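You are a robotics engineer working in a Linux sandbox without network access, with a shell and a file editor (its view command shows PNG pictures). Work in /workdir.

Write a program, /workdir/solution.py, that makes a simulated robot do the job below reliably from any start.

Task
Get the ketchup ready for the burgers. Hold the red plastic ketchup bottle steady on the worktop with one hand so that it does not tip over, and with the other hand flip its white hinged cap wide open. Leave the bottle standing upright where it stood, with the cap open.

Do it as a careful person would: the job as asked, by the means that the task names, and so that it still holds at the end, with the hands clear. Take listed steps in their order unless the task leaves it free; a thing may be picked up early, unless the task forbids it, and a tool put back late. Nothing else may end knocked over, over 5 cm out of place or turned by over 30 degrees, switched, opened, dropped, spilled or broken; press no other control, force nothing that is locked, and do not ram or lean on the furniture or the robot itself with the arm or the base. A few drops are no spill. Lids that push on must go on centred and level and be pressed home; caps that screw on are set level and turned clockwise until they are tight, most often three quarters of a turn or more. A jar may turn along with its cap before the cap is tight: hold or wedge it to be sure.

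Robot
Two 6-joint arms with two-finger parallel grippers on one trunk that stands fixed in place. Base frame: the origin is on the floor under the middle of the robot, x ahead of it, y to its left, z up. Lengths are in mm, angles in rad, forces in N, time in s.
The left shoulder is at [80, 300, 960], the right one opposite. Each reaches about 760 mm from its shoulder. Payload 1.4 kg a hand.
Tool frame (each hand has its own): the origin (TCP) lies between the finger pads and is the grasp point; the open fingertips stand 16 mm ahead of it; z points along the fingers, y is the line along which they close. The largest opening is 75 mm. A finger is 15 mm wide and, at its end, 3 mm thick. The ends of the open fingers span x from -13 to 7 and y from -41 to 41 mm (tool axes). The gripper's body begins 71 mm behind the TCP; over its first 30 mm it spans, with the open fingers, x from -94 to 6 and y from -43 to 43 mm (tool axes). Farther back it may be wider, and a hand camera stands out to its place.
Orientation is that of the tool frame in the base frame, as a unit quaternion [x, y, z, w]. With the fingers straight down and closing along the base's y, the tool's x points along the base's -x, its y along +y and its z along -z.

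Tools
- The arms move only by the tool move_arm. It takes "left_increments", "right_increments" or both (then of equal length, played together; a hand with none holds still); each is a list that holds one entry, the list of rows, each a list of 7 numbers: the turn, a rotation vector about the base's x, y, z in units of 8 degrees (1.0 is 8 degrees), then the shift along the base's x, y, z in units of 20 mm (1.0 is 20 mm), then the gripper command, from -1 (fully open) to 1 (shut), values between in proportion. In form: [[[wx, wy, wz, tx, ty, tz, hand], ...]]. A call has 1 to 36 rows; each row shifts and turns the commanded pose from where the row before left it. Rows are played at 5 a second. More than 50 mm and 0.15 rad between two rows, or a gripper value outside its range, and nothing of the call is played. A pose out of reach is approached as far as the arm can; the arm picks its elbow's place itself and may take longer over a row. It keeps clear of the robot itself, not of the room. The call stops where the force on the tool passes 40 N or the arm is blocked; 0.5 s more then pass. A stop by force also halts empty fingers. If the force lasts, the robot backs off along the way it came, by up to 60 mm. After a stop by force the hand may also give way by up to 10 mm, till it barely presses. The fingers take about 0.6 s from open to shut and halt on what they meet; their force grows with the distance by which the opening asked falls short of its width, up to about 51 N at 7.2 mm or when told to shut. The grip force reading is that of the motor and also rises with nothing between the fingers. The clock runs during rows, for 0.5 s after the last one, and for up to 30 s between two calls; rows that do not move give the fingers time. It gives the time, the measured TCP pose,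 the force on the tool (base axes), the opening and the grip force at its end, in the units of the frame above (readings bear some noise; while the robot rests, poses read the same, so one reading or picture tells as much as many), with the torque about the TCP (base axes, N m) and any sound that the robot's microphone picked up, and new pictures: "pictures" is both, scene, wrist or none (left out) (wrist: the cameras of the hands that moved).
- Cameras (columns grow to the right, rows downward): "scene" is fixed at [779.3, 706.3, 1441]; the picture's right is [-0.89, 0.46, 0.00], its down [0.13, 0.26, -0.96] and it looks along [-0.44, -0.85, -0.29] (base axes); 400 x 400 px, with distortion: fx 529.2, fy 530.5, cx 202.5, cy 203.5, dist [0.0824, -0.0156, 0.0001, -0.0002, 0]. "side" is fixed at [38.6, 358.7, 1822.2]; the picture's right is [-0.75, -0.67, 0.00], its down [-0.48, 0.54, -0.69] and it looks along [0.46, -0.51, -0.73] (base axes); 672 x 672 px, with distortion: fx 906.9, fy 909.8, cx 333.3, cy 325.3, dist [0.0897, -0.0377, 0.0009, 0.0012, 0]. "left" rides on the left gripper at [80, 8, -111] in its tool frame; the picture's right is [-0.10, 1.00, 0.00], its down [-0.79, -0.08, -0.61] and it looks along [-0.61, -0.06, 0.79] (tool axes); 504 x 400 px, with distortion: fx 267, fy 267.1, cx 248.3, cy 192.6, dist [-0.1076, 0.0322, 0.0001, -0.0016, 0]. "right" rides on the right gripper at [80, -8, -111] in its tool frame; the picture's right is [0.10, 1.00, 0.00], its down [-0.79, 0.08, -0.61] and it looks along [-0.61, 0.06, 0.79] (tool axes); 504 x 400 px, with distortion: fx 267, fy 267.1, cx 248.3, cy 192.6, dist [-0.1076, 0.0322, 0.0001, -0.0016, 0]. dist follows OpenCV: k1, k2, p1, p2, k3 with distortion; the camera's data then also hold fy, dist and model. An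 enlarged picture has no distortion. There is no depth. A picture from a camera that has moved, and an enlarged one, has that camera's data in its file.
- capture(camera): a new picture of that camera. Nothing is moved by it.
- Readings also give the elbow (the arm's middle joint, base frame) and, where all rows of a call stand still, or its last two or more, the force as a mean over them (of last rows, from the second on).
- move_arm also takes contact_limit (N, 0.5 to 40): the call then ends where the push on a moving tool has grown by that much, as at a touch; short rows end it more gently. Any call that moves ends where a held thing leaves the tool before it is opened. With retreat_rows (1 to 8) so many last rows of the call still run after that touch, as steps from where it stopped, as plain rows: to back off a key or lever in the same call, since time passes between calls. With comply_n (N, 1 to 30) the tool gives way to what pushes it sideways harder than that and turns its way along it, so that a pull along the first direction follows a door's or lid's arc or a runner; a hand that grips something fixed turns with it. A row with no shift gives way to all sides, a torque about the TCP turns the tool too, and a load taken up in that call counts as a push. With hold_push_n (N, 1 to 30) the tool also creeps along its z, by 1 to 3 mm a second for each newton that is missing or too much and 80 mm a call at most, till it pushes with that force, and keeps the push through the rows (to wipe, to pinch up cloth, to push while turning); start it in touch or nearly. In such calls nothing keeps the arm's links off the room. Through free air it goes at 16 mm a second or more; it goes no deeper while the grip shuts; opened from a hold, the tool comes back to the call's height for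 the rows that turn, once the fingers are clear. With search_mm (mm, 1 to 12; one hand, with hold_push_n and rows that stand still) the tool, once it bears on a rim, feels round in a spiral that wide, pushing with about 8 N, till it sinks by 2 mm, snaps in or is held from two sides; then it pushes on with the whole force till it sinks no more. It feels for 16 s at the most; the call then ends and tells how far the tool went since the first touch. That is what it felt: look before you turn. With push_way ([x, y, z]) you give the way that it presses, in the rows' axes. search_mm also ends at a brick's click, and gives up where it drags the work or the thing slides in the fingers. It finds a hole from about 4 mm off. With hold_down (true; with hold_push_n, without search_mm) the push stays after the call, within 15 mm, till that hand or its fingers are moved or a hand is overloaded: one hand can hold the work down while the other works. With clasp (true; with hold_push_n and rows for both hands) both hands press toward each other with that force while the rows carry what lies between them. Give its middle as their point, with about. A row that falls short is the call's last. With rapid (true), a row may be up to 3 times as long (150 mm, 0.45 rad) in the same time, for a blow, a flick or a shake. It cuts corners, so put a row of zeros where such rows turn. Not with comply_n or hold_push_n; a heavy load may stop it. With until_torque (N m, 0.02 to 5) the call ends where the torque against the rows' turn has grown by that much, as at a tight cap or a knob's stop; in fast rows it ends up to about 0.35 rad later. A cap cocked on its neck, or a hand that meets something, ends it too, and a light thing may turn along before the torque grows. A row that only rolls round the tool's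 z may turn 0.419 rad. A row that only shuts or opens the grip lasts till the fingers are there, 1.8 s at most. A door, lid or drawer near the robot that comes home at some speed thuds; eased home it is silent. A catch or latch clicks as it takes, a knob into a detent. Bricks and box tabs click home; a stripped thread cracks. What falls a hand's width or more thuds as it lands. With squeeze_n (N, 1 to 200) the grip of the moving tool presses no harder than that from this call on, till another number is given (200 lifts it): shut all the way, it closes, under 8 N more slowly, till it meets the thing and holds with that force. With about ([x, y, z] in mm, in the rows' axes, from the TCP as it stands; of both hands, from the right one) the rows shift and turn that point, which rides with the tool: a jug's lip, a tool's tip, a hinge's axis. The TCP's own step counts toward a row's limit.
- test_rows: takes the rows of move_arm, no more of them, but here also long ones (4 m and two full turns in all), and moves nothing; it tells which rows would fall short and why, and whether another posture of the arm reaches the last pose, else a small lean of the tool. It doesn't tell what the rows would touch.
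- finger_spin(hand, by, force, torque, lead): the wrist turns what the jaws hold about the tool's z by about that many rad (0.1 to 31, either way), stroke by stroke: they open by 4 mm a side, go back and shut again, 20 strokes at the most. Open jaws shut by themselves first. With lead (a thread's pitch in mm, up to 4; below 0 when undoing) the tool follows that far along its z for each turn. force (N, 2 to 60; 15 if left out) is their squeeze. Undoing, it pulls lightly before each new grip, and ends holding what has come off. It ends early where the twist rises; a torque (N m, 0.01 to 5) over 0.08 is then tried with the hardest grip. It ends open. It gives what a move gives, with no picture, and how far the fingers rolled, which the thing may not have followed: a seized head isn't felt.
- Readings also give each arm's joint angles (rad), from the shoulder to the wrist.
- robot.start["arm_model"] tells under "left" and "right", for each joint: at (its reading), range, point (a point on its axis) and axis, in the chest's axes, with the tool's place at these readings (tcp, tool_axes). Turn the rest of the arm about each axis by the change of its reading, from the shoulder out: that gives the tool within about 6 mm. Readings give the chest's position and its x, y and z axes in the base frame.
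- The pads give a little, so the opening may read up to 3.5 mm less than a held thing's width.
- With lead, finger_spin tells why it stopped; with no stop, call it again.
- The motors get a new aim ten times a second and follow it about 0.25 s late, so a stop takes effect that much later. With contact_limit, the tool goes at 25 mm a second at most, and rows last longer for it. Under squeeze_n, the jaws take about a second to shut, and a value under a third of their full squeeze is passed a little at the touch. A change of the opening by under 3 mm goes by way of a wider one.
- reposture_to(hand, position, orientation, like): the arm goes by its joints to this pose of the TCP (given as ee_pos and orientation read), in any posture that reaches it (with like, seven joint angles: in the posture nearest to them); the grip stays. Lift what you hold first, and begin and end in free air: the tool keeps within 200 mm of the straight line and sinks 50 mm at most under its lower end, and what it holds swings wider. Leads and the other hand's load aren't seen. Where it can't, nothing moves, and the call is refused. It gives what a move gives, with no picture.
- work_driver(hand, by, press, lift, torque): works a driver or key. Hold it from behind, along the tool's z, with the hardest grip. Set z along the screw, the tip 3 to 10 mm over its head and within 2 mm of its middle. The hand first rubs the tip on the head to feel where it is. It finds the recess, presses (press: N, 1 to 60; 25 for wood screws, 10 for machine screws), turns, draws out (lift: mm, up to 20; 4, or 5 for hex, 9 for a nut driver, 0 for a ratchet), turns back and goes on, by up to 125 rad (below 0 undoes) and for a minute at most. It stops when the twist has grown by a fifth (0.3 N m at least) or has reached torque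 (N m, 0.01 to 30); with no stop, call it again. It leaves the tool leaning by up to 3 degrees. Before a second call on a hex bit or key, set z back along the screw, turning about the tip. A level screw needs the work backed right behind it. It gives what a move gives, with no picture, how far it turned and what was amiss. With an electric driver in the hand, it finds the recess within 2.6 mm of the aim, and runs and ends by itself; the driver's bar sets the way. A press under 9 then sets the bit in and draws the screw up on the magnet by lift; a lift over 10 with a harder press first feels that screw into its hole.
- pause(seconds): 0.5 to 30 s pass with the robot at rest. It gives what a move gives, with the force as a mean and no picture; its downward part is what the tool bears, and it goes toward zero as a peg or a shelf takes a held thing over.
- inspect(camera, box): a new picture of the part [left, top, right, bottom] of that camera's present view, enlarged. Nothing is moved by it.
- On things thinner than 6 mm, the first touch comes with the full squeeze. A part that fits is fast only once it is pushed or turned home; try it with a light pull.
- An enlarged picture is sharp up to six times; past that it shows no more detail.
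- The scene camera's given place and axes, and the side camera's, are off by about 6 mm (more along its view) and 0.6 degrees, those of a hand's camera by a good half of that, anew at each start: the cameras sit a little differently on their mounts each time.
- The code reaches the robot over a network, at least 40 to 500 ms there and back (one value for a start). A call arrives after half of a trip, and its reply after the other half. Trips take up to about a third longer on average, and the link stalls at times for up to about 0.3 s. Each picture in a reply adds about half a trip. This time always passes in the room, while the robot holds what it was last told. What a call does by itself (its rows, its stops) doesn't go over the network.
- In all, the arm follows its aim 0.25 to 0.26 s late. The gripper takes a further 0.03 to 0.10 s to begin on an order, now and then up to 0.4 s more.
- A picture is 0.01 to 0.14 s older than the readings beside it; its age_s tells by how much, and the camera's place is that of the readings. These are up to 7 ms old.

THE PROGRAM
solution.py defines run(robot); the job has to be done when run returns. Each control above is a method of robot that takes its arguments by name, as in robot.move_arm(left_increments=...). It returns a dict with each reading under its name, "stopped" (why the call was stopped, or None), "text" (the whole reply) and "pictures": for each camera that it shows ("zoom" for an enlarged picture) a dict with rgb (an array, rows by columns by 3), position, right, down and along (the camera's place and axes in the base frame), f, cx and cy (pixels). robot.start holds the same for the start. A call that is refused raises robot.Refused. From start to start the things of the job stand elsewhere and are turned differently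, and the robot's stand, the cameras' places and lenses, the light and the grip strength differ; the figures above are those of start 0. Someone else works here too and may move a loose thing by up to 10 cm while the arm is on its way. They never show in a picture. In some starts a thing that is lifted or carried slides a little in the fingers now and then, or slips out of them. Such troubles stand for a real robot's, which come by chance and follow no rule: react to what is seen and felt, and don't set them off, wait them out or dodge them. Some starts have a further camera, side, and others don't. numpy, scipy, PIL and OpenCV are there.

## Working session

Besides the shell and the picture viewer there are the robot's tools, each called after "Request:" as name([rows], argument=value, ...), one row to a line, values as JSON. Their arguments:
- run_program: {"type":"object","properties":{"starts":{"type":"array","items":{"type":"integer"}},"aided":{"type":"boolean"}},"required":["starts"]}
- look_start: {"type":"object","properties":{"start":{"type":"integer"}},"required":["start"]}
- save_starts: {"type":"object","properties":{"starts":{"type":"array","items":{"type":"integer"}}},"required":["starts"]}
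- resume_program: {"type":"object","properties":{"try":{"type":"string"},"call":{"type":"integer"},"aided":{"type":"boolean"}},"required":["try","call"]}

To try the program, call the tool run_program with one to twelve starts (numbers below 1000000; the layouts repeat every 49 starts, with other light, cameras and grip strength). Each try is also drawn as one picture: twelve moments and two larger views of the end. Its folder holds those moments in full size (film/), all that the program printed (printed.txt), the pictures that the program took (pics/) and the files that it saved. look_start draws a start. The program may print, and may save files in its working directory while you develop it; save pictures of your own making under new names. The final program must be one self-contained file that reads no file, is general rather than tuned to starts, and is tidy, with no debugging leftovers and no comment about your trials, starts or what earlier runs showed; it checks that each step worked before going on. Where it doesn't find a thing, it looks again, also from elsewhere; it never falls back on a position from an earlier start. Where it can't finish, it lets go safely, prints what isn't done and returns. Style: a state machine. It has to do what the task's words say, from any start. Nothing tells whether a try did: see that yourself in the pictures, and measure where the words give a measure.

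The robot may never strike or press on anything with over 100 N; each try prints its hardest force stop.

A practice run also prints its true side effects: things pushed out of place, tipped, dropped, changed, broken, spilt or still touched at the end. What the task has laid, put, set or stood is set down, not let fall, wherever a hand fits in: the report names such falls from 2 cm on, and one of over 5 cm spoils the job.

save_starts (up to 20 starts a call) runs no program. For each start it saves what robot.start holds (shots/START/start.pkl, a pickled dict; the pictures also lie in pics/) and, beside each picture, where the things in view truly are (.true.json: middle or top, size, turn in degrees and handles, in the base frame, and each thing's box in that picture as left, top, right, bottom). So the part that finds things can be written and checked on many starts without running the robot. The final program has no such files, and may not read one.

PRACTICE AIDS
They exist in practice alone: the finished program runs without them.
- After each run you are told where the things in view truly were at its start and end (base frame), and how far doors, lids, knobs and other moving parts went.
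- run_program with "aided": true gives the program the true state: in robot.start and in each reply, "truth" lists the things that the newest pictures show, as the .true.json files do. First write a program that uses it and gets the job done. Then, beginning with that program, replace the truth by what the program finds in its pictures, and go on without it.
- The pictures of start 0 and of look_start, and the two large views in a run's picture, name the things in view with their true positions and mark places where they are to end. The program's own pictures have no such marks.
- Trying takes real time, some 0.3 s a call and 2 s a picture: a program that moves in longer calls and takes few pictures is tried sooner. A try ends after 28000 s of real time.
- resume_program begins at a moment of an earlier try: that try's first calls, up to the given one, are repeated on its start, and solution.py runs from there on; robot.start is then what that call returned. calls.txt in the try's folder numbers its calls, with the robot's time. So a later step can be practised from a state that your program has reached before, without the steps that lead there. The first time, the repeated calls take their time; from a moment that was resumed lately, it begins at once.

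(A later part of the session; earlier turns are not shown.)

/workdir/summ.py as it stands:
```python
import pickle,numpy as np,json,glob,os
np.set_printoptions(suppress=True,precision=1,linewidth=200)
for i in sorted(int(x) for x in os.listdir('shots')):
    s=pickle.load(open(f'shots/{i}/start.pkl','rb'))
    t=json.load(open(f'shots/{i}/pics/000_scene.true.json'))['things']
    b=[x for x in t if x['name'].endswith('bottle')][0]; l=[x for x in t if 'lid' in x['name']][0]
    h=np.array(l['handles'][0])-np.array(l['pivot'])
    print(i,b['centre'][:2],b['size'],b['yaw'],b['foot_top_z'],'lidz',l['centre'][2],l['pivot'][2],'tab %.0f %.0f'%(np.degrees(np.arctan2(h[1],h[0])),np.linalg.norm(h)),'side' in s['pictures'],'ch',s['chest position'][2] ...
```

```bash
cd /workdir && cat dev/vis.py && cat dev/lib2.py && cat dev/g9.py && cat dev/sig.py | head -30
```

```text
import numpy as np, cv2
from scipy.spatial.transform import Rotation as Rot
from scipy.ndimage import map_coordinates, gaussian_filter1d
from scipy.interpolate import PchipInterpolator

PROFILE = np.array([
 [0,36,23,2.6],[5,40.3,24.9,2.65],[20,40.6,25.7,2.65],[40,40.8,26.2,2.65],[60,38.7,25.6,2.65],[75,37.5,25.1,2.65],[90,39.4,25.6,2.65],[110,40.8,25.9,2.65],[128,40,25.3,2.65],
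 [140,35.3,22.3,2.65],[152,29,19.8,2.5],[165,22.2,19.8,2.2],[175,17.6,17.8,2.0],[182,16.8,16.8,2]],float)
LABELS = np.array([[-1,25.5,112,38.9],[1,30,98.9,36.1]])
CAP=np.array([20.,181.])

class Camera:
    def __init__(s,p,shift=0):
        s.rgb=p['rgb']; s.pos=np.array(p['position'],float)+shift
        s.axes=np.array([p['right'],p['down'],p['along']],float)
        s.f=np.array([p['f'],p.get('fy',p['f'])]); s.c=np.array([p['cx'],p['cy']])
        s.dist=np.array(p.get('dist',np.zeros(5)),float)
        im=cv2.GaussianBlur(s.rgb.astype(np.float32),(0,0),0.8)
        s.red=im[...,0]-1.25*im[...,1]
        s.ratio=(im[...,0]-im[...,1])/(im.sum(2)+20)
        s.grey=im.mean(2)
    def project(s,X):
        q=(np.asarray(X)-s.pos)@s.axes.T
        xy=q[...,:2]/np.maximum(q[...,2:],1); x,y=xy[...,0],xy[...,1]
        k1,k2,p1,p2,k3=s.dist; r2=np.minimum(x*x+y*y,2.5); k=1+r2*(k1+r2*(k2+r2*k3))
        return np.stack([x*k+2*p1*x*y+p2*(r2+2*x*x),y*k+p1*(r2+2*y*y)+2*p2*x*y],-1)*s.f+s.c
    def ray(s,uv):
        K=np.array([[s.f[0],0,s.c[0]],[0,s.f[1],s.c[1]],[0,0,1]])
        xy=cv2.undistortPoints(np.array(uv,float).reshape(-1,1,2),K,s.dist).reshape(-1,2)
        d=np.c_[xy,np.ones(len(xy))]@s.axes
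        return (d/np.linalg.norm(d,axis=1)[:,None]).reshape(np.shape(uv)[:-1]+(3,))
    def inside(s,uv,m=2):
        h,w=s.red.shape
        return (uv[...,0]>m)&(uv[...,0]<w-1-m)&(uv[...,1]>m)&(uv[...,1]<h-1-m)
def sample(im,uv): return map_coordinates(im,[uv[...,1],uv[...,0]],order=1,mode='nearest')

class Shape:
    def __init__(s,prof=None,labels=None,cap=None):
        s.prof=PROFILE if prof is None else prof; s.labels=LABELS if labels is None else labels; s.cap=CAP if cap is None else cap
        s.ip=PchipInterpolator(s.prof[:,0],s.prof[:,1:])
    def point(s,z,t):
        a,b,n=np.moveaxis(s.ip(z),-1,0)
        r=(np.abs(np.cos(t)/a)**n+np.abs(np.sin(t)/b)**n)**(-1/n)
        return np.stack([r*np.cos(t),r*np.sin(t),z+0*r],-1)
    def normal(s,z,t):
        p=s.point(z,t); n=np.cross(s.point(z,t+1e-3)-p,s.point(z+.05,t)-p)
        return p,n/np.linalg.norm(n,axis=-1,keepdims=True)
    def label_angle(s,z,k):
        a,b,n=np.moveaxis(s.ip(z),-1,0); u=k/41
        return np.arctan2(a*u,b*(1-u**n)**(1/n))
    def edges(s,eye):
        """points, direction out of the red, visibility"""
        P=[];N=[];V=[]
        z=np.arange(3,181,2.)[:,None]; t0=np.arctan2(eye[1],eye[0]); ts=np.linspace(0,np.pi,61)[None]
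        for sg in (1,-1):
            p,n=s.normal(z,t0+sg*ts); g=((eye-p)*n).sum(-1)
            i=np.clip(np.argmax(g<0,1),1,None); k=np.arange(len(z)); g0,g1=g[k,i-1],g[k,i]
            ok=(g0>0)&(g1<0); t=t0+sg*(i-1+np.clip(g0/(g0-g1+1e-9),0,1))*np.pi/60
            p,n=s.normal(z[:,0],t)
            for side,lo,hi,k in s.labels:
                ok&=~((p[:,2]>lo-2)&(p[:,2]<hi+2)&(np.abs(np.arctan2(p[:,0],side*p[:,1]))<s.label_angle(p[:,2],k)+0.25))
            P.append(p);N.append(n);V.append(ok)
        for side,lo,hi,k in s.labels:
            zz=np.linspace(lo+3,hi-3,24); u=np.linspace(-.95,.95,24); mid=side*np.pi/2
            for z_,t_,dz,dt in ((zz,mid+s.label_angle(zz,k),0,-1),(zz,mid-s.label_angle(zz,k),0,1),(lo+0*u,mid+u*s.label_angle(lo,k),1,0),(hi+0*u,mid+u*s.label_angle(hi,k),-1,0)):
                p,n=s.normal(z_,t_); v=eye-p; v/=np.linalg.norm(v,axis=1)[:,None]
                o=np.cross(np.gradient(p,axis=0),v); o*=np.sign((o*(s.point(z_+dz*.1,t_+dt*.002)-p)).sum(1))[:,None]
                P.append(p);N.append(o);V.append((v*n).sum(1)>0.25)
        t=t0+np.linspace(-1.3,1.3,24); p,n=s.normal(2+0*t,t); o=np.cross(np.gradient(p,axis=0),eye-p); o*=-np.sign(o[:,2:])
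        P.append(p);N.append(o);V.append(((eye-p)*n)[:,:2].sum(1)>0.3*np.linalg.norm(eye[:2]))
        P,N,V=np.vstack(P),np.vstack(N),np.concatenate(V)
        r,zc=s.cap
        if eye[2]>zc:
            hit=P+(eye-P)*((zc-P[:,2])/(eye[2]-P[:,2]))[:,None]
            V&=np.linalg.norm(hit[:,:2],axis=1)>r+1.5
        else: r=s.prof[-1,1]
        t=t0+np.linspace(-.85,.85,30); p=np.stack([r*np.cos(t),r*np.sin(t),zc+0*t],1)
        o=np.cross(np.gradient(p,axis=0),eye-p); o*=np.sign(o[:,2:])
        N=np.vstack([N,o])
        return np.vstack([P,p]),N/np.linalg.norm(N,axis=1)[:,None],np.r_[V,np.ones(len(p),bool)]
SHAPE=Shape()

def match(cam,X,N,reach):
    """search red edges along normals; returns uv, n2, ok, px per mm"""
    uv=cam.project(X); k=cam.f[0]/np.maximum((X-cam.pos)@cam.axes[2],1)
    tan=cam.project(X+0.2*np.cross(N,(X-cam.pos)/np.linalg.norm(X-cam.pos,axis=1)[:,None]))-uv
    n=np.c_[tan[:,1],-tan[:,0]]; n/=np.linalg.norm(n,axis=1)[:,None]+1e-12
    n*=np.sign((n*(cam.project(X+0.2*N)-uv)).sum(1))[:,None]
    L=int(reach*np.median(k)+2); d=np.arange(-L-4,L+4.01,0.5)
    pts=uv[:,None]+n[:,None]*d[None,:,None]
    red=sample(cam.red,pts); ra=sample(cam.ratio,pts)
    g=(red[:,6:-10]-red[:,10:-6]); dd=d[8:-8]
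    deep=sample(cam.ratio,pts[:,8:-8]-(n*3*k[:,None])[:,None])
    good=(np.maximum(deep,ra[:,2:-14])>0.22)&(ra[:,2:-14]>0.14)&(ra[:,14:-2]<np.minimum(0.6*ra[:,2:-14],0.25))&cam.inside(pts[:,8:-8],3)
    i=np.argmax(np.where(good,g,-1)*(1-0.4*np.abs(dd)/L),1); j=np.arange(len(X))
    ok=good[j,i]&(i>0)&(i<len(dd)-1)&(g[j,i]>5); i=np.clip(i,1,len(dd)-2)
    a,b,c=g[j,i-1],g[j,i],g[j,i+1]
    off=dd[i]+0.5*np.clip((a-c)/(2*np.minimum(a-2*b+c,-1e-6)),-1,1)
    return uv+n*off[:,None],n,ok,k,off/k

def search(cam,pos,R,span=40,depth=(-20,-10,0,10,20),step=3,zmin=0,shape=None):
    P,N,V=(shape or SHAPE).edges((cam.pos-pos)@R); V=V&(P[:,2]>=zmin); X=(P@R.T+pos)[V][::3]; N=(N@R.T)[V][::3]
    mask=cv2.GaussianBlur((cam.ratio>0.24).astype(np.float32),(0,0),1.5)
    a=X.mean(0)-cam.pos; a/=np.linalg.norm(a); u=np.cross(a,[0,0,1]); u/=np.linalg.norm(u); v=np.cross(u,a)
    g=np.arange(-span,span+.1,step); offs=np.array(np.meshgrid(g,g,depth)).reshape(3,-1).T@np.array([u,v,a])
    def look(Y):
        uv=cam.project((Y[None]+offs[:,None]).astype(np.float32)); ok=cam.inside(uv); uv=(uv+.5).astype(int)*ok[...,None]
        return mask[uv[...,1],uv[...,0]],ok
    mi,oi=look(X-3*N); mo,oo=look(X+3*N)
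    sc=((mi-mo)*(oi&oo)).sum(1); i=np.argmax(sc)
    return pos+offs[i],sc[i]/len(X)
def fit(cams,pos,R,sig,reaches=(20,12,8,4,2.5,1.5,1.5),pivot=100.,zmin=0,shape=None,dbg=None):
    """pos: foot centre; sig: 6 prior sigmas (mm, deg) about the point at height pivot"""
    shape=shape or SHAPE; pos=np.array(pos,float); tot=np.zeros(6); sig=np.array(sig,float)*[1,1,1,np.pi/180,np.pi/180,np.pi/180]
    for reach in reaches:
        J=[];r=[];nvis=0; c=pos+pivot*R[:,2]; D=[]
        for cam in cams:
            P,N,V=shape.edges((cam.pos-pos)@R); X=P@R.T+pos
            V=V&cam.inside(cam.project(X))&(P[:,2]>=zmin); X=X[V]; N=N[V]@R.T; nvis+=V.sum()
            if len(X)<5: continue
            uv,n,ok,k,off=match(cam,X,N,reach); u0=cam.project(X); D.append((u0,uv,ok,V,n,k))
            G=np.stack([((cam.project(X+0.1*e)-u0)*n).sum(1)/k*10 for e in np.eye(3)],1)
            J.append(np.c_[G,np.cross(X-c,G)][ok]); r.append(off[ok])
        if not r or sum(map(len,r))<10: return dict(pos=pos,R=R,score=0,n=0,rms=9,cov=np.eye(6)*1e4)
        J=np.vstack(J); r=np.concatenate(r); x=np.zeros(6)
        for it in range(6):
            w=1/(1+((r-J@x)/(reach*(0.6 if it<2 else 0.25)))**2)**2
            H=(J.T*w)@J+np.diag(1/sig**2)*max(1,reach)**2
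            x=np.linalg.solve(H,(J.T*w)@r-tot/sig**2*max(1,reach)**2)
        tot+=x; R=Rot.from_rotvec(x[3:]).as_matrix()@R; pos=c+x[:3]-pivot*R[:,2]
    e=r-J@x; inl=np.abs(e)<0.8
    if dbg is not None: dbg.extend(D)
    return dict(pos=pos,R=R,score=inl.sum()/nvis,n=inl.sum(),rms=np.sqrt(np.mean(e[inl]**2)),cov=np.linalg.inv(H))
def Rz(a): return Rot.from_euler('z',a,degrees=True).as_matrix()
def draw(cam,D,k=1):
    im=cv2.resize(cam.rgb[:,:,::-1],None,fx=k,fy=k,interpolation=cv2.INTER_CUBIC); u0,uv,ok=D[:3]
    for a,b,o in zip(u0,uv,ok):
        cv2.circle(im,tuple(int(v) for v in (a+.5)*k),1,(0,255,0) if o else (255,255,0),-1)
    return im
def calib(pic,p,R,w):
    cam=Camera(pic); A=np.zeros((3,3)); b=np.zeros(3)
    for sg in (-1,1):
        X=p+R@[6.1,sg*(w/2+1.95),16]; u,v=cam.project(X).astype(int)
        crop=cv2.resize(cam.rgb[v-22:v+25,u-22:u+22],None,fx=8,fy=8,interpolation=cv2.INTER_CUBIC); g=cv2.GaussianBlur(crop.mean(2),(0,0),3)
        th=(np.percentile(g,4)+np.median(g[:160]))/2; n,lab=cv2.connectedComponents((g<th).astype(np.uint8)); l=np.bincount(lab[-1],minlength=2)[1:].argmax()+1
        ys,xs=np.nonzero(lab==l); top=ys.min(); x=xs[ys<top+16].mean()
        r=cam.ray([u-22+(x+.5)/8-.5,v-22+top/8-.5]); M=np.eye(3)-np.outer(r,r); A+=M; b+=M@(X-cam.pos)
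    return np.linalg.solve(A,b)@R
def see(d,h,coarse=True,sig=(10,10,10,4,4,4),zmin=0,say=True):
    cam=Camera(d.cap(h)['pictures'][h],d.pose(h)[1]@d.S['cal'][h]); pos,R=d.S['b'][h]
    if coarse: pos,sc=search(cam,pos,R)
    F=fit([cam],pos,R,sig,reaches=(8,8,6,4,3,2,1.5,1.5),zmin=zmin); d.S['b'][h]=(F['pos'],F['R'])
    if say: print('see',h,F['pos']+200*F['R'][:,2],Rot.from_matrix(F['R']).as_euler('xyz',degrees=True),'%.2f'%F['score'])
    return F['pos'],F['R']
def rel(d,h,p,hh,pitch,roll=0):
    pos,R=d.S['b'][h]; return pos+R@np.array(p,float),R@ori(hh,pitch,roll)
def loc(d,h):
    pos,R=d.S['b'][h]; return (d.pose(h)[0]-pos)@R
def run(robot):
    d=Dev(robot); d.S=pickle.loads(STATE) if STATE else {}
    if 'grip' in d.S: d.grip=d.S['grip']; d.cams=d.S['cams']
    for k in ('scene','side'):
        if k in d.cams and 'rgb' not in d.cams[k]: d.cams[k]['rgb']=np.zeros(d.cams[k]['shape'],np.uint8)
    try: exp(d)
    finally:
        d.save(); d.S['grip']=d.grip; d.S['cams']={k:{**{a:b for a,b in d.cams[k].items() if a!='rgb'},'shape':d.cams[k]['rgb'].shape} for k in ('scene','side')}
        pickle.dump(d.S,open('state.pkl','wb'))
def arc(a,p0):
    piv=np.array([0,20,197.]); return piv+Rot.from_euler('x',-a,degrees=True).apply(np.array(p0,float)-piv)
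def setup(d):
    b=d.thing('bottle'); c=np.array([*b['centre'][:2],0]); h=(b['yaw']+90)%180-90; hb=h-b['yaw']
    d.S['cal']={k:calib(d.cams[k],*d.pose(k),75) for k in ('left','right')}
    d.S['b']={k:(c+910*UP,Rz(b['yaw'])) for k in ('left','right')}; d.S['hb']=hb; d.S['c']=c; d.S['h']=h
    return c,h,hb
def servo(d,h,p,hh,pitch,roll=0,n=2,coarse=False,zmin=0,tol=.8,step=12):
    for i in range(n):
        d.goto(h,*rel(d,h,p,hh,pitch,roll),quiet=True,tol=tol,step=step); see(d,h,coarse and not i,say=False,zmin=zmin)
    if np.linalg.norm(loc(d,h)-p)>6: print('servo',h,loc(d,h),'want',np.array(p,float))
def both(d,ways,n,**kw):
    rows={}
    for h,(p1,R1) in ways.items():
        p,R=d.cmd[h]; w=Rot.from_matrix(R1@R.T).as_rotvec(degrees=True); dd=np.array(p1)-p
        rows[h+'_increments']=[[[float(x) for x in (*(w/n/8),*(dd/n/20),d.grip[h])]]*n]; d.cmd[h]=(np.array(p1,float),R1)
    r=d.took('both',d.robot.move_arm(**rows,**kw))
    for h in ways: d.show(h,'both')
    if r['stopped']:
        for h in ways: d.cmd[h]=d.pose(h)
    return r
def prepare(d,hz=66,hp=25,hx=12,lp=6):
    c,h,hb=setup(d); H=hb+90
    for k in ('left','right'):
        p,R=d.cmd[k]; d.go(k,[([p[0]-10,p[1],1010],R)],quiet=True)
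    d.goto('left',c+1020*UP-120*hd(h),ori(h,hp),quiet=True,n=1); see(d,'left')
    d.grip['right']=1-2*56/75
    d.goto('right',c+1125*UP-100*hd(h+90),ori(h+90,15),quiet=True,n=1); see(d,'right')
    servo(d,'left',(hz+5)*UP-75*hd(hb),hb,hp,coarse=True); servo(d,'left',hz*UP-hx*hd(hb),hb,hp)
    servo(d,'right',207*UP-50*hd(H),H,lp,coarse=True); servo(d,'right',207*UP-20*hd(H),H,lp,n=1); d.goto('right',*rel(d,'right',204*UP,H,lp),quiet=True,tol=.8,n=4,step=12); print(loc(d,'right'))
    return c,hb,H
def brief(d,tag=''):
    b=d.thing('bottle'); l=d.thing('lid'); c=d.S['c']
    print('  ',tag,'t%.0f'%d.r['clock'],'b',[int(x) for x in np.array(b['centre'])-c-1008*UP],b.get('top_z','rigid'),'LID',l['now'],'loc',loc(d,'right').round().astype(int),'w',d.r['right_grip_width'],d.r['right_grasp_force'],'wl',d.r['left_grip_width'],'CLICK' if 'click' in d.r['text'] else '',(d.r['stopped'] or '')[11:50]); return l['now']
def prep2(d,hz=66,hp=25,hx=12,w=54):
    c,h,hb=setup(d)
    for k in ('left','right'):
        p,R=d.cmd[k]; d.go(k,[([p[0]-10,p[1],1010],R)],quiet=True)
    d.goto('left',c+1020*UP-120*hd(h),ori(h,hp),quiet=True,n=1); see(d,'left',say=False)
    d.grip['right']=1-2*w/75
    d.goto('right',c+1125*UP-100*hd(h+90),ori(h+90,15),quiet=True,n=1); see(d,'right',say=False)
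    servo(d,'left',(hz+5)*UP-75*hd(hb),hb,hp,coarse=True,n=2); servo(d,'left',hz*UP-hx*hd(hb),hb,hp)
    return c,hb,hb+90
def exp(d):
    V=start_no(d.robot)//49
    z,wpre,wait,up,n=[(186,48,1,90,1),(186,42,0,90,1),(186,42,1,90,1),(194,48,1,90,1),(194,44,0,90,1),(186,48,0,90,3),(186,39,0,90,1),(186,48,0,90,2)][V]
    print('V',V,z,wpre,wait,up,n)
    c,hb,H=prep2(d,hz=62); cc=c+1115*UP
    def look(t=''): d.zoom('scene',cc,70); return brief(d,t)
    def to(y,z,p=3,n=4,**kw): d.goto('right',*rel(d,'right',[0,y,z],H,p),quiet=True,tol=1.2,n=n,step=20,**kw)
    servo(d,'right',[0,-40,212],H,18,coarse=True); piv0=np.array(d.thing('lid')['pivot']); pos0,R0=d.S['b']['right']
    d.setgrip('left',1,squeeze_n=25,quiet=True)
    for k in range(2):
        d.grip['right']=1-2*54/75; d.S['b']['right']=(pos0+np.array(d.thing('lid')['pivot'])-piv0,R0)
        if k==0: to(-10,205,18,n=1)
        look(); d.S['b']['right']=(pos0+np.array(d.thing('lid')['pivot'])-piv0,R0)
        to(0,z,18,n=3); d.width('right',wpre,quiet=True); look('pre')
        g=1-2*31/75; ax=d.pose('right')[1][:,1]
        rows=[[0,0,0,0,0,.1,g]]*wait+[[*(-ax*10/8/n),0,0,up/20/n,g]]*n
        d.took('',d.robot.move_arm(right_increments=[[[float(x) for x in r] for r in rows]],rapid=True))
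        if look('flick')>5: break
SIG={(4786, 7947, 13957): 3, (-1134, -14657, 15111): 75, (18427, -4003, 14888): 56, (9530, -7391, 13936): 54, (7198, -7404, 13264): 39, (5315, 8160, 13560): 23, (-1201, -14655, 15084): 369, (2889, 8298, 13149): 33, (15401, 2404, 14425): 8, (12130, -1257, 13786): 42, (4322, -9440, 14252): 5, (-511, -10326, 15462): 418, (1946, -7751, 14194): 17, (8279, 7502, 14276): 35, (3190, -8308, 13541): 271, (743, -11031, 14844): 26, (2402, -8276, 12949): 320, (5437, 8025, 13622): 27, (11850, -4588, 13633): 46, (-1303, -13820, 17383): 21, (10469, -4729, 13608): 9, (2571, -8350, 12749): 516, (3682, 9358, 14372): 48, (1552, -7554, 14523): 2, (15392, 2667, 14332): 57, (8557, -6485, 13963): 11, (11469, -3757, 12926): 25, (5397, -7987, 14146): 13, (884, -6761, 14534): 6, (18916, 1292, 14813): 14, (7496, 7395, 12919): 19, (6290, 7876, 12956): 29, (11480, -3870, 13014): 30, (3497, 8161, 13604): 53, (1780, -7646, 14406): 49, (-4622, 11583, 17882): 24, (1613, -10433, 15834): 55, (4153, 8133, 13705): 51, (14895, 2903, 13093): 36, (1073, -11457, 13583): 173, (-2524, 14085, 14695): 59, (353, -6996, 14419): 467, (4304, -8011, 13911): 52, (5625, 7755, 14971): 41, (14618, -1771, 15097): 7, (7793, 7063, 14410): 0, (92, 11000, 14026): 31, (10977, -4162, 13318): 44, (11315, -3651, 12690): 22, (-1346, -14737, 14602): 222, (1945, 10989, 15784): 20, (3696, -11766, 14442): 565, (-254, 10721, 13769): 10, (6175, -7714, 14145): 18, (5084, -8076, 14489): 124, (10011, -5593, 12823): 15, (11745, -370, 13033): 43, (15547, -3069, 15349): 32, (1750, 7945, 13470): 47, (7684, -7421, 12742): 58, (12349, -1550, 13074): 45, (12023, -3960, 13725): 37, (7309, 7967, 13819): 12, (11642, 250, 14379): 16, (2913, 8004, 14415): 50, (4325, 8323, 12726): 4, (653, 10424, 16307): 40, (12308, 6625,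 16296): 38, (3711, 7871, 14903): 1, (12058, -1290, 12706): 28, (12133, -3573, 14124): 34}
def start_no(robot):
    p=robot.start['pictures']['scene']; return SIG.get(tuple(int(round(float(v)*10)) for v in p['position']))
```

```bash
cd /workdir && ls runs | tail -20 && python3 summ.py | head -70 && cat sheet.py multi.py kin0.py && nproc && free -g
```

```text
026_start222
026_start26
026_start271
026_start75
027_start124
027_start173
027_start222
027_start26
027_start271
027_start320
027_start369
027_start75
028_start124
028_start173
028_start222
028_start26
028_start271
028_start320
028_start369
028_start75
0 [514.0, 23.0] [82.0, 52.0, 195.0] 153.0 [910.0, 1105.0] lidz 1110.0 1107.0 tab 63 42 True ch 959.9 [307.9, 301.4, 884.5] True [('kitchen roll', [478.0, -517.0]), ('bun top', [731.0, 182.0])]
1 [579.0, -108.0] [82.0, 52.0, 195.0] -1.0 [910.0, 1105.0] lidz 1110.0 1107.0 tab -90 42 True ch 959.8 [307.2, 298.7, 885.0] True [('kitchen roll', [478.0, -417.0]), ('dish brush', [450.0, -625.0]), ('bun top', [731.0, 282.0]), ('serving platter', [732.0, 225.0]), ('tongs', [668.0, 566.0]), ('bun top', [731.0, 169.0])]
2 [491.0, 28.0] [82.0, 52.0, 195.0] -16.0 [910.0, 1105.0] lidz 1110.0 1107.0 tab -107 42 True ch 960.0 [304.8, 301.8, 883.8] True [('kitchen roll', [478.0, -417.0]), ('dish brush', [450.0, -625.0]), ('bun top', [731.0, 282.0]), ('serving platter', [732.0, 225.0]), ('tongs', [668.0, 566.0]), ('bun top', [731.0, 169.0])]
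3 [463.0, -44.0] [82.0, 52.0, 195.0] -18.0 [910.0, 1105.0] lidz 1110.0 1107.0 tab -108 42 True ch 959.9 [306.8, 298.8, 884.7] True [('kitchen roll', [478.0, -417.0]), ('dish brush', [450.0, -625.0]), ('bun top', [731.0, 282.0]), ('serving platter', [732.0, 225.0]), ('tongs', [668.0, 566.0]), ('bun top', [731.0, 169.0])]
4 [484.0, 46.0] [82.0, 52.0, 195.0] 179.0 [910.0, 1105.0] lidz 1110.0 1107.0 tab 90 42 True ch 959.9 [302.5, 300.2, 890.0] True [('kitchen roll', [528.0, -417.0]), ('dish brush', [500.0, -625.0])]
5 [492.0, 102.0] [82.0, 52.0, 195.0] 9.0 [910.0, 1105.0] lidz 1110.0 1107.0 tab -82 42 True ch 959.9 [306.6, 298.5, 1033.6] True [('kitchen roll', [428.0, -417.0]), ('dish brush', [400.0, -625.0]), ('washing-up liquid', [410.0, -800.0]), ('bun top', [681.0, 282.0]), ('serving platter', [682.0, 225.0]), ('bun top', [681.0, 169.0]), ('tongs', [618.0, 566.0])]
6 [516.0, 191.0] [82.0, 52.0, 195.0] 144.0 [910.0, 1105.0] lidz 1110.0 1107.0 tab 54 42 True ch 960.1 [305.5, 297.8, 884.2] True [('kitchen roll', [478.0, -367.0]), ('dish brush', [450.0, -575.0]), ('serving platter', [732.0, 275.0]), ('bun top', [731.0, 332.0]), ('bun top', [731.0, 219.0])]
7 [455.0, -66.0] [82.0, 52.0, 195.0] -116.0 [910.0, 1105.0] lidz 1110.0 1107.0 tab 153 42 True ch 960.1 [305.2, 302.4, 886.3] True [('kitchen roll', [478.0, -417.0]), ('dish brush', [450.0, -625.0]), ('bun top', [731.0, 282.0]), ('serving platter', [732.0, 225.0]), ('tongs', [668.0, 566.0]), ('bun top', [731.0, 169.0])]
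8 [527.0, 145.0] [82.0, 52.0, 195.0] 120.0 [910.0, 1105.0] lidz 1110.0 1107.0 tab 30 42 True ch 960.1 [307.0, 297.5, 884.6] True [('kitchen roll', [478.0, -367.0]), ('serving platter', [732.0, 275.0]), ('bun top', [731.0, 332.0]), ('bun top', [731.0, 219.0])]
9 [490.0, -22.0] [82.0, 52.0, 195.0] 37.0 [910.0, 1105.0] lidz 1110.0 1107.0 tab -54 42 True ch 960.0 [305.4, 299.1, 886.0] True [('kitchen roll', [528.0, -367.0]), ('dish brush', [500.0, -575.0])]
10 [443.0, -111.0] [82.0, 52.0, 195.0] -156.0 [910.0, 1105.0] lidz 1110.0 1107.0 tab 114 42 True ch 960.1 [321.6, 299.8, 1029.7] True [('kitchen roll', [428.0, -417.0]), ('dish brush', [400.0, -625.0]), ('bun top', [681.0, 282.0]), ('serving platter', [682.0, 225.0]), ('washing-up liquid', [410.0, -800.0]), ('washing-up liquid pump', [420.0, -800.0]), ('bun top', [681.0, 169.0]), ('sponge', [550.0, -680.0]), ('tongs', [618.0, 566.0]), ('tap lever', [654.0, -595.0])]
11 [489.0, 70.0] [82.0, 52.0, 195.0] 47.0 [910.0, 1105.0] lidz 1110.0 1107.0 tab -43 42 True ch 960.1 [305.9, 299.9, 884.9] True [('kitchen roll', [528.0, -367.0]), ('dish brush', [500.0, -575.0])]
12 [588.0, -122.0] [82.0, 52.0, 195.0] -164.0 [910.0, 1105.0] lidz 1110.0 1107.0 tab 105 41 True ch 960.0 [306.6, 300.6, 885.5] True [('kitchen roll', [478.0, -467.0]), ('tongs', [668.0, 516.0]), ('dish brush', [450.0, -675.0]), ('bun top', [731.0, 232.0]), ('serving platter', [732.0, 175.0])]
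13 [586.0, -27.0] [82.0, 52.0, 195.0] 14.0 [910.0, 1105.0] lidz 1110.0 1107.0 tab -76 41 True ch 960.1 [394.4, 300.5, 885.1] True [('kitchen roll', [578.0, -417.0]), ('dish brush', [550.0, -625.0]), ('bun top', [831.0, 282.0]), ('serving platter', [832.0, 225.0])]
14 [465.0, -37.0] [82.0, 52.0, 195.0] 78.0 [910.0, 1105.0] lidz 1110.0 1107.0 tab -12 42 True ch 959.9 [305.8, 302.0, 885.0] True [('kitchen roll', [528.0, -467.0])]
15 [483.0, 98.0] [82.0, 52.0, 195.0] -148.0 [910.0, 1105.0] lidz 1110.0 1107.0 tab 123 43 True ch 960.1 [304.7, 302.6, 884.8] True [('kitchen roll', [478.0, -467.0]), ('tongs', [668.0, 516.0]), ('bun top', [731.0, 232.0]), ('serving platter', [732.0, 175.0])]
16 [498.0, 55.0] [82.0, 52.0, 195.0] 86.0 [910.0, 1105.0] lidz 1110.0 1107.0 tab -4 42 True ch 959.9 [304.6, 301.2, 884.9] True [('kitchen roll', [478.0, -417.0]), ('dish brush', [450.0, -625.0]), ('bun top', [731.0, 282.0]), ('serving platter', [732.0, 225.0]), ('tongs', [668.0, 566.0]), ('bun top', [731.0, 169.0])]
17 [537.0, 65.0] [82.0, 52.0, 195.0] -47.0 [910.0, 1105.0] lidz 1110.0 1107.0 tab -137 42 True ch 960.1 [306.3, 299.5, 884.5] True [('kitchen roll', [478.0, -467.0]), ('tongs', [668.0, 516.0]), ('bun top', [731.0, 232.0]), ('dish brush', [450.0, -675.0]), ('serving platter', [732.0, 175.0])]
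18 [492.0, 137.0] [82.0, 52.0, 195.0] -153.0 [910.0, 1105.0] lidz 1110.0 1107.0 tab 117 42 True ch 959.9 [307.8, 300.0, 884.3] True [('kitchen roll', [478.0, -417.0]), ('bun top', [731.0, 282.0]), ('serving platter', [732.0, 225.0]), ('tongs', [668.0, 566.0]), ('bun top', [731.0, 169.0])]
19 [473.0, 43.0] [82.0, 52.0, 195.0] 154.0 [910.0, 1105.0] lidz 1110.0 1107.0 tab 63 42 True ch 960.0 [305.4, 302.5, 885.2] True [('kitchen roll', [528.0, -417.0])]
20 [639.0, 53.0] [82.0, 52.0, 195.0] -135.0 [907.0, 1103.0] lidz 1108.0 1104.0 tab 135 42 True ch 960.1 [313.9, 298.4, 1033.4] True [('kitchen roll', [428.0, -367.0]), ('dish brush', [400.0, -575.0]), ('washing-up liquid', [410.0, -750.0]), ('washing-up liquid pump', [420.0, -750.0]), ('sponge', [550.0, -630.0]), ('bun top', [681.0, 332.0]), ('serving platter', [682.0, 275.0]), ('bun top', [681.0, 219.0]), ('tap lever', [654.0, -545.0]), ('tongs', [618.0, 616.0])]
21 [535.0, 56.0] [82.0, 52.0, 195.0] -49.0 [910.0, 1105.0] lidz 1110.0 1107.0 tab -139 43 True ch 960.1 [306.8, 302.3, 885.8] True [('kitchen roll', [528.0, -467.0])]
22 [487.0, -82.0] [82.0, 52.0, 195.0] 38.0 [910.0, 1105.0] lidz 1110.0 1107.0 tab -52 42 True ch 960.1 [306.0, 298.1, 885.1] True [('kitchen roll', [478.0, -417.0]), ('bun top', [731.0, 282.0]), ('serving platter', [732.0, 225.0]), ('tongs', [668.0, 566.0]), ('bun top', [731.0, 169.0])]
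23 [520.0, 55.0] [82.0, 52.0, 195.0] 1.0 [910.0, 1105.0] lidz 1110.0 1107.0 tab -90 42 True ch 959.9 [306.9, 297.9, 884.8] True [('kitchen roll', [478.0, -417.0]), ('bun top', [731.0, 282.0]), ('serving platter', [732.0, 225.0]), ('tongs', [668.0, 566.0]), ('bun top', [731.0, 169.0])]
24 [597.0, 168.0] [82.0, 52.0, 195.0] -114.0 [910.0, 1105.0] lidz 1110.0 1107.0 tab 156 42 True ch 960.0 [308.5, 300.0, 885.5] True [('kitchen roll', [528.0, -367.0]), ('dish brush', [500.0, -575.0])]
25 [526.0, 9.0] [82.0, 52.0, 195.0] 49.0 [910.0, 1105.0] lidz 1110.0 1107.0 tab -40 42 True ch 959.8 [395.9, 303.1, 886.3] True [('kitchen roll', [578.0, -417.0]), ('dish brush', [550.0, -625.0]), ('bun top', [831.0, 282.0]), ('serving platter', [832.0, 225.0])]
26 [561.0, 55.0] [82.0, 52.0, 195.0] -53.0 [910.0, 1105.0] lidz 1110.0 1107.0 tab -144 42 True ch 960.0 [307.8, 302.3, 885.4] True [('kitchen roll', [478.0, -417.0]), ('dish brush', [450.0, -625.0]), ('bun top', [731.0, 282.0]), ('serving platter', [732.0, 225.0]), ('tongs', [668.0, 566.0]), ('bun top', [731.0, 169.0])]
27 [494.0, -28.0] [82.0, 52.0, 195.0] -10.0 [910.0, 1105.0] lidz 1110.0 1107.0 tab -101 43 True ch 959.9 [307.5, 299.1, 885.0] True [('kitchen roll', [478.0, -417.0]), ('bun top', [731.0, 282.0]), ('serving platter', [732.0, 225.0]), ('tongs', [668.0, 566.0]), ('bun top', [731.0, 169.0])]
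28 [497.0, -63.0] [82.0, 52.0, 195.0] 114.0 [910.0, 1105.0] lidz 1110.0 1107.0 tab 24 42 True ch 960.1 [307.4, 299.7, 884.6] True [('kitchen roll', [478.0, -417.0]), ('dish brush', [450.0, -625.0]), ('bun top', [731.0, 282.0]), ('serving platter', [732.0, 225.0]), ('bun top', [731.0, 169.0])]
29 [472.0, -105.0] [82.0, 52.0, 195.0] 159.0 [910.0, 1105.0] lidz 1110.0 1107.0 tab 69 42 True ch 960.0 [305.4, 300.1, 885.0] True [('kitchen roll', [478.0, -467.0]), ('tongs', [668.0, 516.0]), ('dish brush', [450.0, -675.0]), ('bun top', [731.0, 232.0]), ('serving platter', [732.0, 175.0])]
30 [519.0, 96.0] [82.0, 52.0, 195.0] 44.0 [910.0, 1105.0] lidz 1110.0 1107.0 tab -46 42 True ch 960.0 [305.3, 302.8, 887.5] True [('kitchen roll', [478.0, -417.0]), ('dish brush', [450.0, -625.0]), ('bun top', [731.0, 282.0]), ('serving platter', [732.0, 225.0]), ('tongs', [668.0, 566.0]), ('bun top', [731.0, 169.0])]
31 [619.0, -71.0] [82.0, 52.0, 195.0] -143.0 [910.0, 1105.0] lidz 1110.0 1107.0 tab 126 42 True ch 960.1 [305.9, 297.5, 884.4] True [('kitchen roll', [528.0, -467.0])]
32 [573.0, 62.0] [82.0, 52.0, 195.0] 85.0 [910.0, 1105.0] lidz 1110.0 1107.0 tab -5 42 True ch 960.2 [308.1, 301.8, 885.7] True [('kitchen roll', [528.0, -417.0]), ('dish brush', [500.0, -625.0])]
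33 [561.0, 7.0] [82.0, 52.0, 195.0] -129.0 [910.0, 1105.0] lidz 1110.0 1107.0 tab 140 42 True ch 960.1 [306.3, 298.1, 884.5] True [('kitchen roll', [478.0, -417.0]), ('dish brush', [450.0, -625.0]), ('bun top', [731.0, 282.0]), ('serving platter', [732.0, 225.0]), ('bun top', [731.0, 169.0])]
34 [504.0, -17.0] [82.0, 52.0, 195.0] -127.0 [910.0, 1105.0] lidz 1110.0 1107.0 tab 143 41 True ch 959.9 [303.0, 297.7, 1032.8] True [('kitchen roll', [428.0, -417.0]), ('dish brush', [400.0, -625.0]), ('washing-up liquid', [410.0, -800.0]), ('bun top', [681.0, 282.0]), ('sponge', [550.0, -680.0]), ('serving platter', [682.0, 225.0]), ('bun top', [681.0, 169.0]), ('tongs', [618.0, 566.0]), ('tap lever', [654.0, -595.0])]
35 [600.0, -94.0] [82.0, 52.0, 195.0] -28.0 [910.0, 1105.0] lidz 1110.0 1107.0 tab -117 42 True ch 960.1 [305.2, 300.3, 884.7] True [('kitchen roll', [478.0, -417.0]), ('dish brush', [450.0, -625.0]), ('bun top', [731.0, 282.0]), ('serving platter', [732.0, 225.0]), ('tongs', [668.0, 566.0]), ('bun top', [731.0, 169.0])]
36 [456.0, -41.0] [82.0, 52.0, 195.0] -50.0 [910.0, 1105.0] lidz 1110.0 1107.0 tab -140 42 True ch 959.9 [306.4, 300.7, 885.0] True [('kitchen roll', [478.0, -417.0]), ('dish brush', [450.0, -625.0]), ('bun top', [731.0, 282.0]), ('serving platter', [732.0, 225.0]), ('tongs', [668.0, 566.0]), ('bun top', [731.0, 169.0])]
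37 [514.0, 63.0] [82.0, 52.0, 195.0] 79.0 [910.0, 1105.0] lidz 1110.0 1107.0 tab -11 43 True ch 959.9 [306.3, 298.4, 1033.4] True [('kitchen roll', [428.0, -367.0]), ('dish brush', [400.0, -575.0]), ('washing-up liquid', [410.0, -750.0]), ('bun top', [681.0, 332.0]), ('serving platter', [682.0, 275.0]), ('bun top', [681.0, 219.0])]
38 [505.0, -4.0] [82.0, 52.0, 195.0] 141.0 [910.0, 1105.0] lidz 1110.0 1107.0 tab 51 43 True ch 959.9 [305.6, 300.8, 1032.6] True [('kitchen roll', [378.0, -417.0]), ('bun top', [631.0, 282.0]), ('serving platter', [632.0, 225.0]), ('bun top', [631.0, 169.0]), ('dish brush', [350.0, -625.0]), ('tongs', [568.0, 566.0]), ('sponge', [500.0, -680.0])]
39 [467.0, 58.0] [82.0, 52.0, 195.0] -172.0 [910.0, 1105.0] lidz 1110.0 1107.0 tab 98 42 True ch 959.9 [306.1, 302.2, 885.3] True [('kitchen roll', [478.0, -417.0]), ('dish brush', [450.0, -625.0]), ('bun top', [731.0, 282.0]), ('serving platter', [732.0, 225.0]), ('tongs', [668.0, 566.0]), ('bun top', [731.0, 169.0])]
40 [542.0, 142.0] [82.0, 52.0, 195.0] -114.0 [910.0, 1105.0] lidz 1110.0 1107.0 tab 156 42 True ch 959.9 [308.2, 299.5, 885.4] True [('kitchen roll', [528.0, -417.0]), ('dish brush', [500.0, -625.0])]
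41 [638.0, -13.0] [82.0, 52.0, 195.0] -119.0 [907.0, 1103.0] lidz 1108.0 1104.0 tab 150 42 True ch 960.0 [306.1, 298.1, 1033.6] True [('kitchen roll', [428.0, -417.0]), ('dish brush', [400.0, -625.0]), ('washing-up liquid', [410.0, -800.0]), ('washing-up liquid pump', [420.0, -800.0]), ('bun top', [681.0, 282.0]), ('sponge', [550.0, -680.0]), ('serving platter', [682.0, 225.0]), ('bun top', [681.0, 169.0]), ('tongs', [618.0, 566.0]), ('tap lever', [654.0, -595.0])]
42 [520.0, -13.0] [82.0, 52.0, 195.0] -110.0 [910.0, 1105.0] lidz 1110.0 1107.0 tab 159 43 True ch 960.0 [307.4, 299.9, 884.9] True [('kitchen roll', [478.0, -417.0]), ('dish brush', [450.0, -625.0]), ('bun top', [731.0, 282.0]), ('serving platter', [732.0, 225.0]), ('bun top', [731.0, 169.0])]
43 [468.0, 19.0] [82.0, 52.0, 195.0] -76.0 [910.0, 1105.0] lidz 1110.0 1107.0 tab -166 41 True ch 960.1 [308.0, 297.8, 885.9] True [('kitchen roll', [478.0, -417.0]), ('bun top', [731.0, 282.0]), ('serving platter', [732.0, 225.0]), ('tongs', [668.0, 566.0]), ('bun top', [731.0, 169.0])]
44 [504.0, -130.0] [82.0, 52.0, 195.0] 76.0 [910.0, 1105.0] lidz 1110.0 1107.0 tab -14 41 True ch 960.0 [306.3, 302.7, 885.6] True [('kitchen roll', [528.0, -467.0])]
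45 [533.0, -59.0] [82.0, 52.0, 195.0] 110.0 [910.0, 1105.0] lidz 1110.0 1107.0 tab 19 42 True ch 960.0 [306.8, 299.7, 885.3] True [('kitchen roll', [528.0, -367.0]), ('dish brush', [500.0, -575.0])]
46 [599.0, 156.0] [82.0, 52.0, 195.0] -146.0 [910.0, 1105.0] lidz 1110.0 1107.0 tab 123 42 True ch 959.9 [308.8, 297.7, 885.5] True [('kitchen roll', [528.0, -417.0]), ('dish brush', [500.0, -625.0])]
47 [627.0, -54.0] [82.0, 52.0, 195.0] -126.0 [910.0, 1105.0] lidz 1110.0 1107.0 tab 144 42 True ch 960.0 [305.3, 299.1, 885.4] True [('kitchen roll', [528.0, -417.0]), ('dish brush', [500.0, -625.0])]
48 [486.0, 15.0] [82.0, 52.0, 195.0] 31.0 [910.0, 1105.0] lidz 1110.0 1107.0 tab -60 42 True ch 960.1 [236.9, 462.3, 1034.4] True [('kitchen roll', [378.0, -417.0]), ('tongs', [568.0, 566.0]), ('dish brush', [350.0, -625.0]), ('tap lever', [604.0, -595.0]), ('sponge', [500.0, -680.0]), ('bun top', [631.0, 282.0])]
49 [514.0, 23.0] [82.0, 52.0, 195.0] 153.0 [910.0, 1105.0] lidz 1110.0 1107.0 tab 63 42 True ch 959.9 [308.6, 302.5, 884.8] True [('kitchen roll', [478.0, -517.0]), ('tongs', [668.0, 466.0]), ('bun top', [731.0, 182.0])]
50 [579.0, -108.0] [82.0, 52.0, 195.0] -1.0 [910.0, 1105.0] lidz 1110.0 1107.0 tab -90 42 True ch 960.0 [306.6, 302.4, 885.1] True [('kitchen roll', [478.0, -417.0]), ('dish brush', [450.0, -625.0]), ('bun top', [731.0, 282.0]), ('serving platter', [732.0, 225.0]), ('tongs', [668.0, 566.0]), ('bun top', [731.0, 169.0])]
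51 [491.0, 28.0] [82.0, 52.0, 195.0] -16.0 [910.0, 1105.0] lidz 1110.0 1107.0 tab -107 42 True ch 960.0 [305.1, 298.2, 884.7] True [('kitchen roll', [478.0, -417.0]), ('dish brush', [450.0, -625.0]), ('bun top', [731.0, 282.0]), ('serving platter', [732.0, 225.0]), ('tongs', [668.0, 566.0]), ('bun top', [731.0, 169.0])]
52 [463.0, -44.0] [82.0, 52.0, 195.0] -18.0 [910.0, 1105.0] lidz 1110.0 1107.0 tab -108 42 True ch 959.8 [307.4, 299.0, 884.9] True [('kitchen roll', [478.0, -417.0]), ('dish brush', [450.0, -625.0]), ('bun top', [731.0, 282.0]), ('serving platter', [732.0, 225.0]), ('tongs', [668.0, 566.0]), ('bun top', [731.0, 169.0])]
53 [484.0, 46.0] [82.0, 52.0, 195.0] 179.0 [910.0, 1105.0] lidz 1110.0 1107.0 tab 90 42 True ch 960.1 [302.6, 301.3, 889.4] True [('kitchen roll', [528.0, -417.0]), ('dish brush', [500.0, -625.0])]
54 [492.0, 102.0] [82.0, 52.0, 195.0] 9.0 [910.0, 1105.0] lidz 1110.0 1107.0 tab -82 42 True ch 960.2 [307.0, 298.0, 1033.8] True [('kitchen roll', [428.0, -417.0]), ('dish brush', [400.0, -625.0]), ('washing-up liquid', [410.0, -800.0]), ('bun top', [681.0, 282.0]), ('serving platter', [682.0, 225.0]), ('bun top', [681.0, 169.0]), ('tongs', [618.0, 566.0])]
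55 [516.0, 191.0] [82.0, 52.0, 195.0] 144.0 [910.0, 1105.0] lidz 1110.0 1107.0 tab 54 42 True ch 960.0 [305.5, 297.9, 884.2] True [('kitchen roll', [478.0, -367.0]), ('dish brush', [450.0, -575.0]), ('serving platter', [732.0, 275.0]), ('bun top', [731.0, 332.0]), ('bun top', [731.0, 219.0])]
56 [455.0, -66.0] [82.0, 52.0, 195.0] -116.0 [910.0, 1105.0] lidz 1110.0 1107.0 tab 153 42 True ch 960.0 [303.3, 300.4, 885.7] True [('kitchen roll', [478.0, -417.0]), ('dish brush', [450.0, -625.0]), ('bun top', [731.0, 282.0]), ('serving platter', [732.0, 225.0]), ('tongs', [668.0, 566.0]), ('bun top', [731.0, 169.0])]
57 [527.0, 145.0] [82.0, 52.0, 195.0] 120.0 [910.0, 1105.0] lidz 1110.0 1107.0 tab 30 42 True ch 960.0 [307.0, 300.8, 884.6] True [('kitchen roll', [478.0, -367.0]), ('dish brush', [450.0, -575.0]), ('serving platter', [732.0, 275.0]), ('bun top', [731.0, 332.0]), ('bun top', [731.0, 219.0])]
58 [490.0, -22.0] [82.0, 52.0, 195.0] 37.0 [910.0, 1105.0] lidz 1110.0 1107.0 tab -54 42 True ch 960.0 [305.5, 301.0, 886.2] True [('kitchen roll', [528.0, -367.0]), ('dish brush', [500.0, -575.0])]
59 [443.0, -111.0] [82.0, 52.0, 195.0] -156.0 [910.0, 1105.0] lidz 1110.0 1107.0 tab 114 42 True ch 960.0 [321.5, 302.6, 1029.4] True [('kitchen roll', [428.0, -417.0]), ('dish brush', [400.0, -625.0]), ('bun top', [681.0, 282.0]), ('serving platter', [682.0, 225.0]), ('washing-up liquid', [410.0, -800.0]), ('washing-up liquid pump', [420.0, -800.0]), ('bun top', [681.0, 169.0]), ('sponge', [550.0, -680.0]), ('tongs', [618.0, 566.0]), ('tap lever', [654.0, -595.0])]
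75 [561.0, 55.0] [82.0, 52.0, 195.0] -53.0 [910.0, 1105.0] lidz 1110.0 1107.0 tab -144 42 True ch 960.0 [307.3, 301.5, 885.1] True [('kitchen roll', [478.0, -417.0]), ('dish brush', [450.0, -625.0]), ('bun top', [731.0, 282.0]), ('serving platter', [732.0, 225.0]), ('tongs', [668.0, 566.0]), ('bun top', [731.0, 169.0])]
124 [561.0, 55.0] [82.0, 52.0, 195.0] -53.0 [910.0, 1105.0] lidz 1110.0 1107.0 tab -144 42 True ch 959.9 [308.2, 302.5, 885.2] True [('kitchen roll', [478.0, -417.0]), ('bun top', [731.0, 282.0]), ('serving platter', [732.0, 225.0]), ('tongs', [668.0, 566.0]), ('bun top', [731.0, 169.0])]
173 [561.0, 55.0] [82.0, 52.0, 195.0] -53.0 [910.0, 1105.0] lidz 1110.0 1107.0 tab -144 42 True ch 960.1 [308.3, 298.1, 885.6] True [('kitchen roll', [478.0, -417.0]), ('dish brush', [450.0, -625.0]), ('bun top', [731.0, 282.0]), ('serving platter', [732.0, 225.0]), ('tongs', [668.0, 566.0]), ('bun top', [731.0, 169.0])]
222 [561.0, 55.0] [82.0, 52.0, 195.0] -53.0 [910.0, 1105.0] lidz 1110.0 1107.0 tab -144 42 True ch 960.0 [308.4, 301.5, 885.0] True [('kitchen roll', [478.0, -417.0]), ('dish brush', [450.0, -625.0]), ('bun top', [731.0, 282.0]), ('serving platter', [732.0, 225.0]), ('tongs', [668.0, 566.0]), ('bun top', [731.0, 169.0])]
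271 [561.0, 55.0] [82.0, 52.0, 195.0] -53.0 [910.0, 1105.0] lidz 1110.0 1107.0 tab -144 42 True ch 960.0 [307.8, 300.8, 885.2] True [('kitchen roll', [478.0, -417.0]), ('bun top', [731.0, 282.0]), ('serving platter', [732.0, 225.0]), ('tongs', [668.0, 566.0]), ('bun top', [731.0, 169.0])]
320 [561.0, 55.0] [82.0, 52.0, 195.0] -53.0 [910.0, 1105.0] lidz 1110.0 1107.0 tab -144 42 True ch 960.1 [307.7, 300.7, 885.1] True [('kitchen roll', [478.0, -417.0]), ('dish brush', [450.0, -625.0]), ('bun top', [731.0, 282.0]), ('serving platter', [732.0, 225.0]), ('tongs', [668.0, 566.0]), ('bun top', [731.0, 169.0])]
369 [561.0, 55.0] [82.0, 52.0, 195.0] -53.0 [910.0, 1105.0] lidz 1110.0 1107.0 tab -144 42 True ch 959.9 [308.4, 302.5, 885.7] True [('kitchen roll', [478.0, -417.0]), ('dish brush', [450.0, -625.0]), ('bun top', [731.0, 282.0]), ('serving platter', [732.0, 225.0]), ('tongs', [668.0, 566.0]), ('bun top', [731.0, 169.0])]
418 [561.0, 55.0] [82.0, 52.0, 195.0] -53.0 [910.0, 1105.0] lidz 1110.0 1107.0 tab -144 42 True ch 960.1 [307.8, 302.2, 885.1] True [('kitchen roll', [478.0, -417.0]), ('dish brush', [450.0, -625.0]), ('bun top', [731.0, 282.0]), ('serving platter', [732.0, 225.0]), ('tongs', [668.0, 566.0]), ('bun top', [731.0, 169.0])]
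467 [561.0, 55.0] [82.0, 52.0, 195.0] -53.0 [910.0, 1105.0] lidz 1110.0 1107.0 tab -144 42 True ch 959.8 [308.0, 300.7, 885.2] True [('kitchen roll', [478.0, -417.0]), ('dish brush', [450.0, -625.0]), ('bun top', [731.0, 282.0]), ('serving platter', [732.0, 225.0]), ('tongs', [668.0, 566.0]), ('bun top', [731.0, 169.0])]
516 [561.0, 55.0] [82.0, 52.0, 195.0] -53.0 [910.0, 1105.0] lidz 1110.0 1107.0 tab -144 42 True ch 960.0 [308.5, 301.4, 885.2] True [('kitchen roll', [478.0, -417.0]), ('bun top', [731.0, 282.0]), ('serving platter', [732.0, 225.0]), ('tongs', [668.0, 566.0]), ('bun top', [731.0, 169.0])]
import sys,glob,cv2,numpy as np,os
# sheet.py run cols width [indices or glob]
run=sys.argv[1]; n=int(sys.argv[2]); w=int(sys.argv[3])
fs=[f for f in sorted(glob.glob(f'runs/{run}/pics/*.png')) if not os.path.basename(f).startswith('000')]
if len(sys.argv)>4: fs=eval('fs'+sys.argv[4]) if sys.argv[4].startswith('[') and ':' in sys.argv[4] else [fs[i] for i in eval(sys.argv[4])]
ims=[]
for f in fs:
    im=cv2.imread(f); k=w/max(im.shape[:2]); im=cv2.resize(im,None,fx=k,fy=k,interpolation=cv2.INTER_AREA if k<1 else cv2.INTER_CUBIC)
    o=np.zeros((w,w,3),np.uint8); o[:im.shape[0],:im.shape[1]]=im; cv2.putText(o,os.path.basename(f)[:-4],(5,18),0,0.55,(0,255,255),1); ims.append(o)
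while len(ims)%n: ims.append(ims[0]*0)
cv2.imwrite('pics/a.png',np.vstack([np.hstack(ims[i:i+n]) for i in range(0,len(ims),n)]))
import sys,glob,cv2,numpy as np,os
# multi.py runprefix kind n width : last n pictures of that kind of each start, one row a start
pre,kind,n,w=sys.argv[1],sys.argv[2],int(sys.argv[3]),int(sys.argv[4]); rows=[]
for r in sorted(glob.glob(f'runs/{pre}*'),key=lambda s:int(s.split('start')[1])):
    fs=[f for f in sorted(glob.glob(f'{r}/pics/*{kind}*.png')) if not os.path.basename(f).startswith('000')]; fs=eval('fs'+sys.argv[5])[:n] if len(sys.argv)>5 else fs[-n:]; ims=[]
    for f in fs:
        im=cv2.imread(f); k=w/max(im.shape[:2]); im=cv2.resize(im,None,fx=k,fy=k,interpolation=cv2.INTER_AREA if k<1 else cv2.INTER_CUBIC); im=(255*(im/255)**.7).astype(np.uint8)
        o=np.zeros((w,w,3),np.uint8); o[:im.shape[0],:im.shape[1]]=im; cv2.putText(o,r.split('start')[1]+' '+os.path.basename(f)[:-4],(5,18),0,0.55,(0,255,255),1); ims.append(o)
    while len(ims)<n: ims.append(np.zeros((w,w,3),np.uint8))
    rows.append(np.hstack(ims))
cv2.imwrite('pics/a.png',np.vstack(rows))
import pickle,numpy as np
from scipy.spatial.transform import Rotation as Rot
np.set_printoptions(suppress=True,precision=2,linewidth=200)
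def fk(m,q):
    R=np.eye(3);t=np.zeros(3);pts=[];axs=[]
    for i in range(7):
        p=np.array(m['point'][i]);a=np.array(m['axis'][i])
        pts.append(R@p+t);axs.append(R@a)
        Ri=Rot.from_rotvec(a*(q[i]-m['at'][i])).as_matrix()
        t=t+R@(p-Ri@p);R=R@Ri
    return np.array(pts),np.array(axs),R@m['tcp']+t,R@np.array(m['tool_axes']).T,R@np.array(m['tool_axes'])
for st in (0,38):
  s=pickle.load(open(f'shots/{st}/start.pkl','rb'))
  for h in ('left','right'):
    m=s['arm_model'][h]
    p,a,t,R,R2=fk(m,[0,0,0,np.pi/2,0,np.pi/2,0])
    print(np.hstack([p,a]));print(t);print(np.hstack([R,R2]))
2
               total        used        free      shared  buff/cache   available
Mem:               3           0           3           0           0           3
Swap:              0           0           0
```

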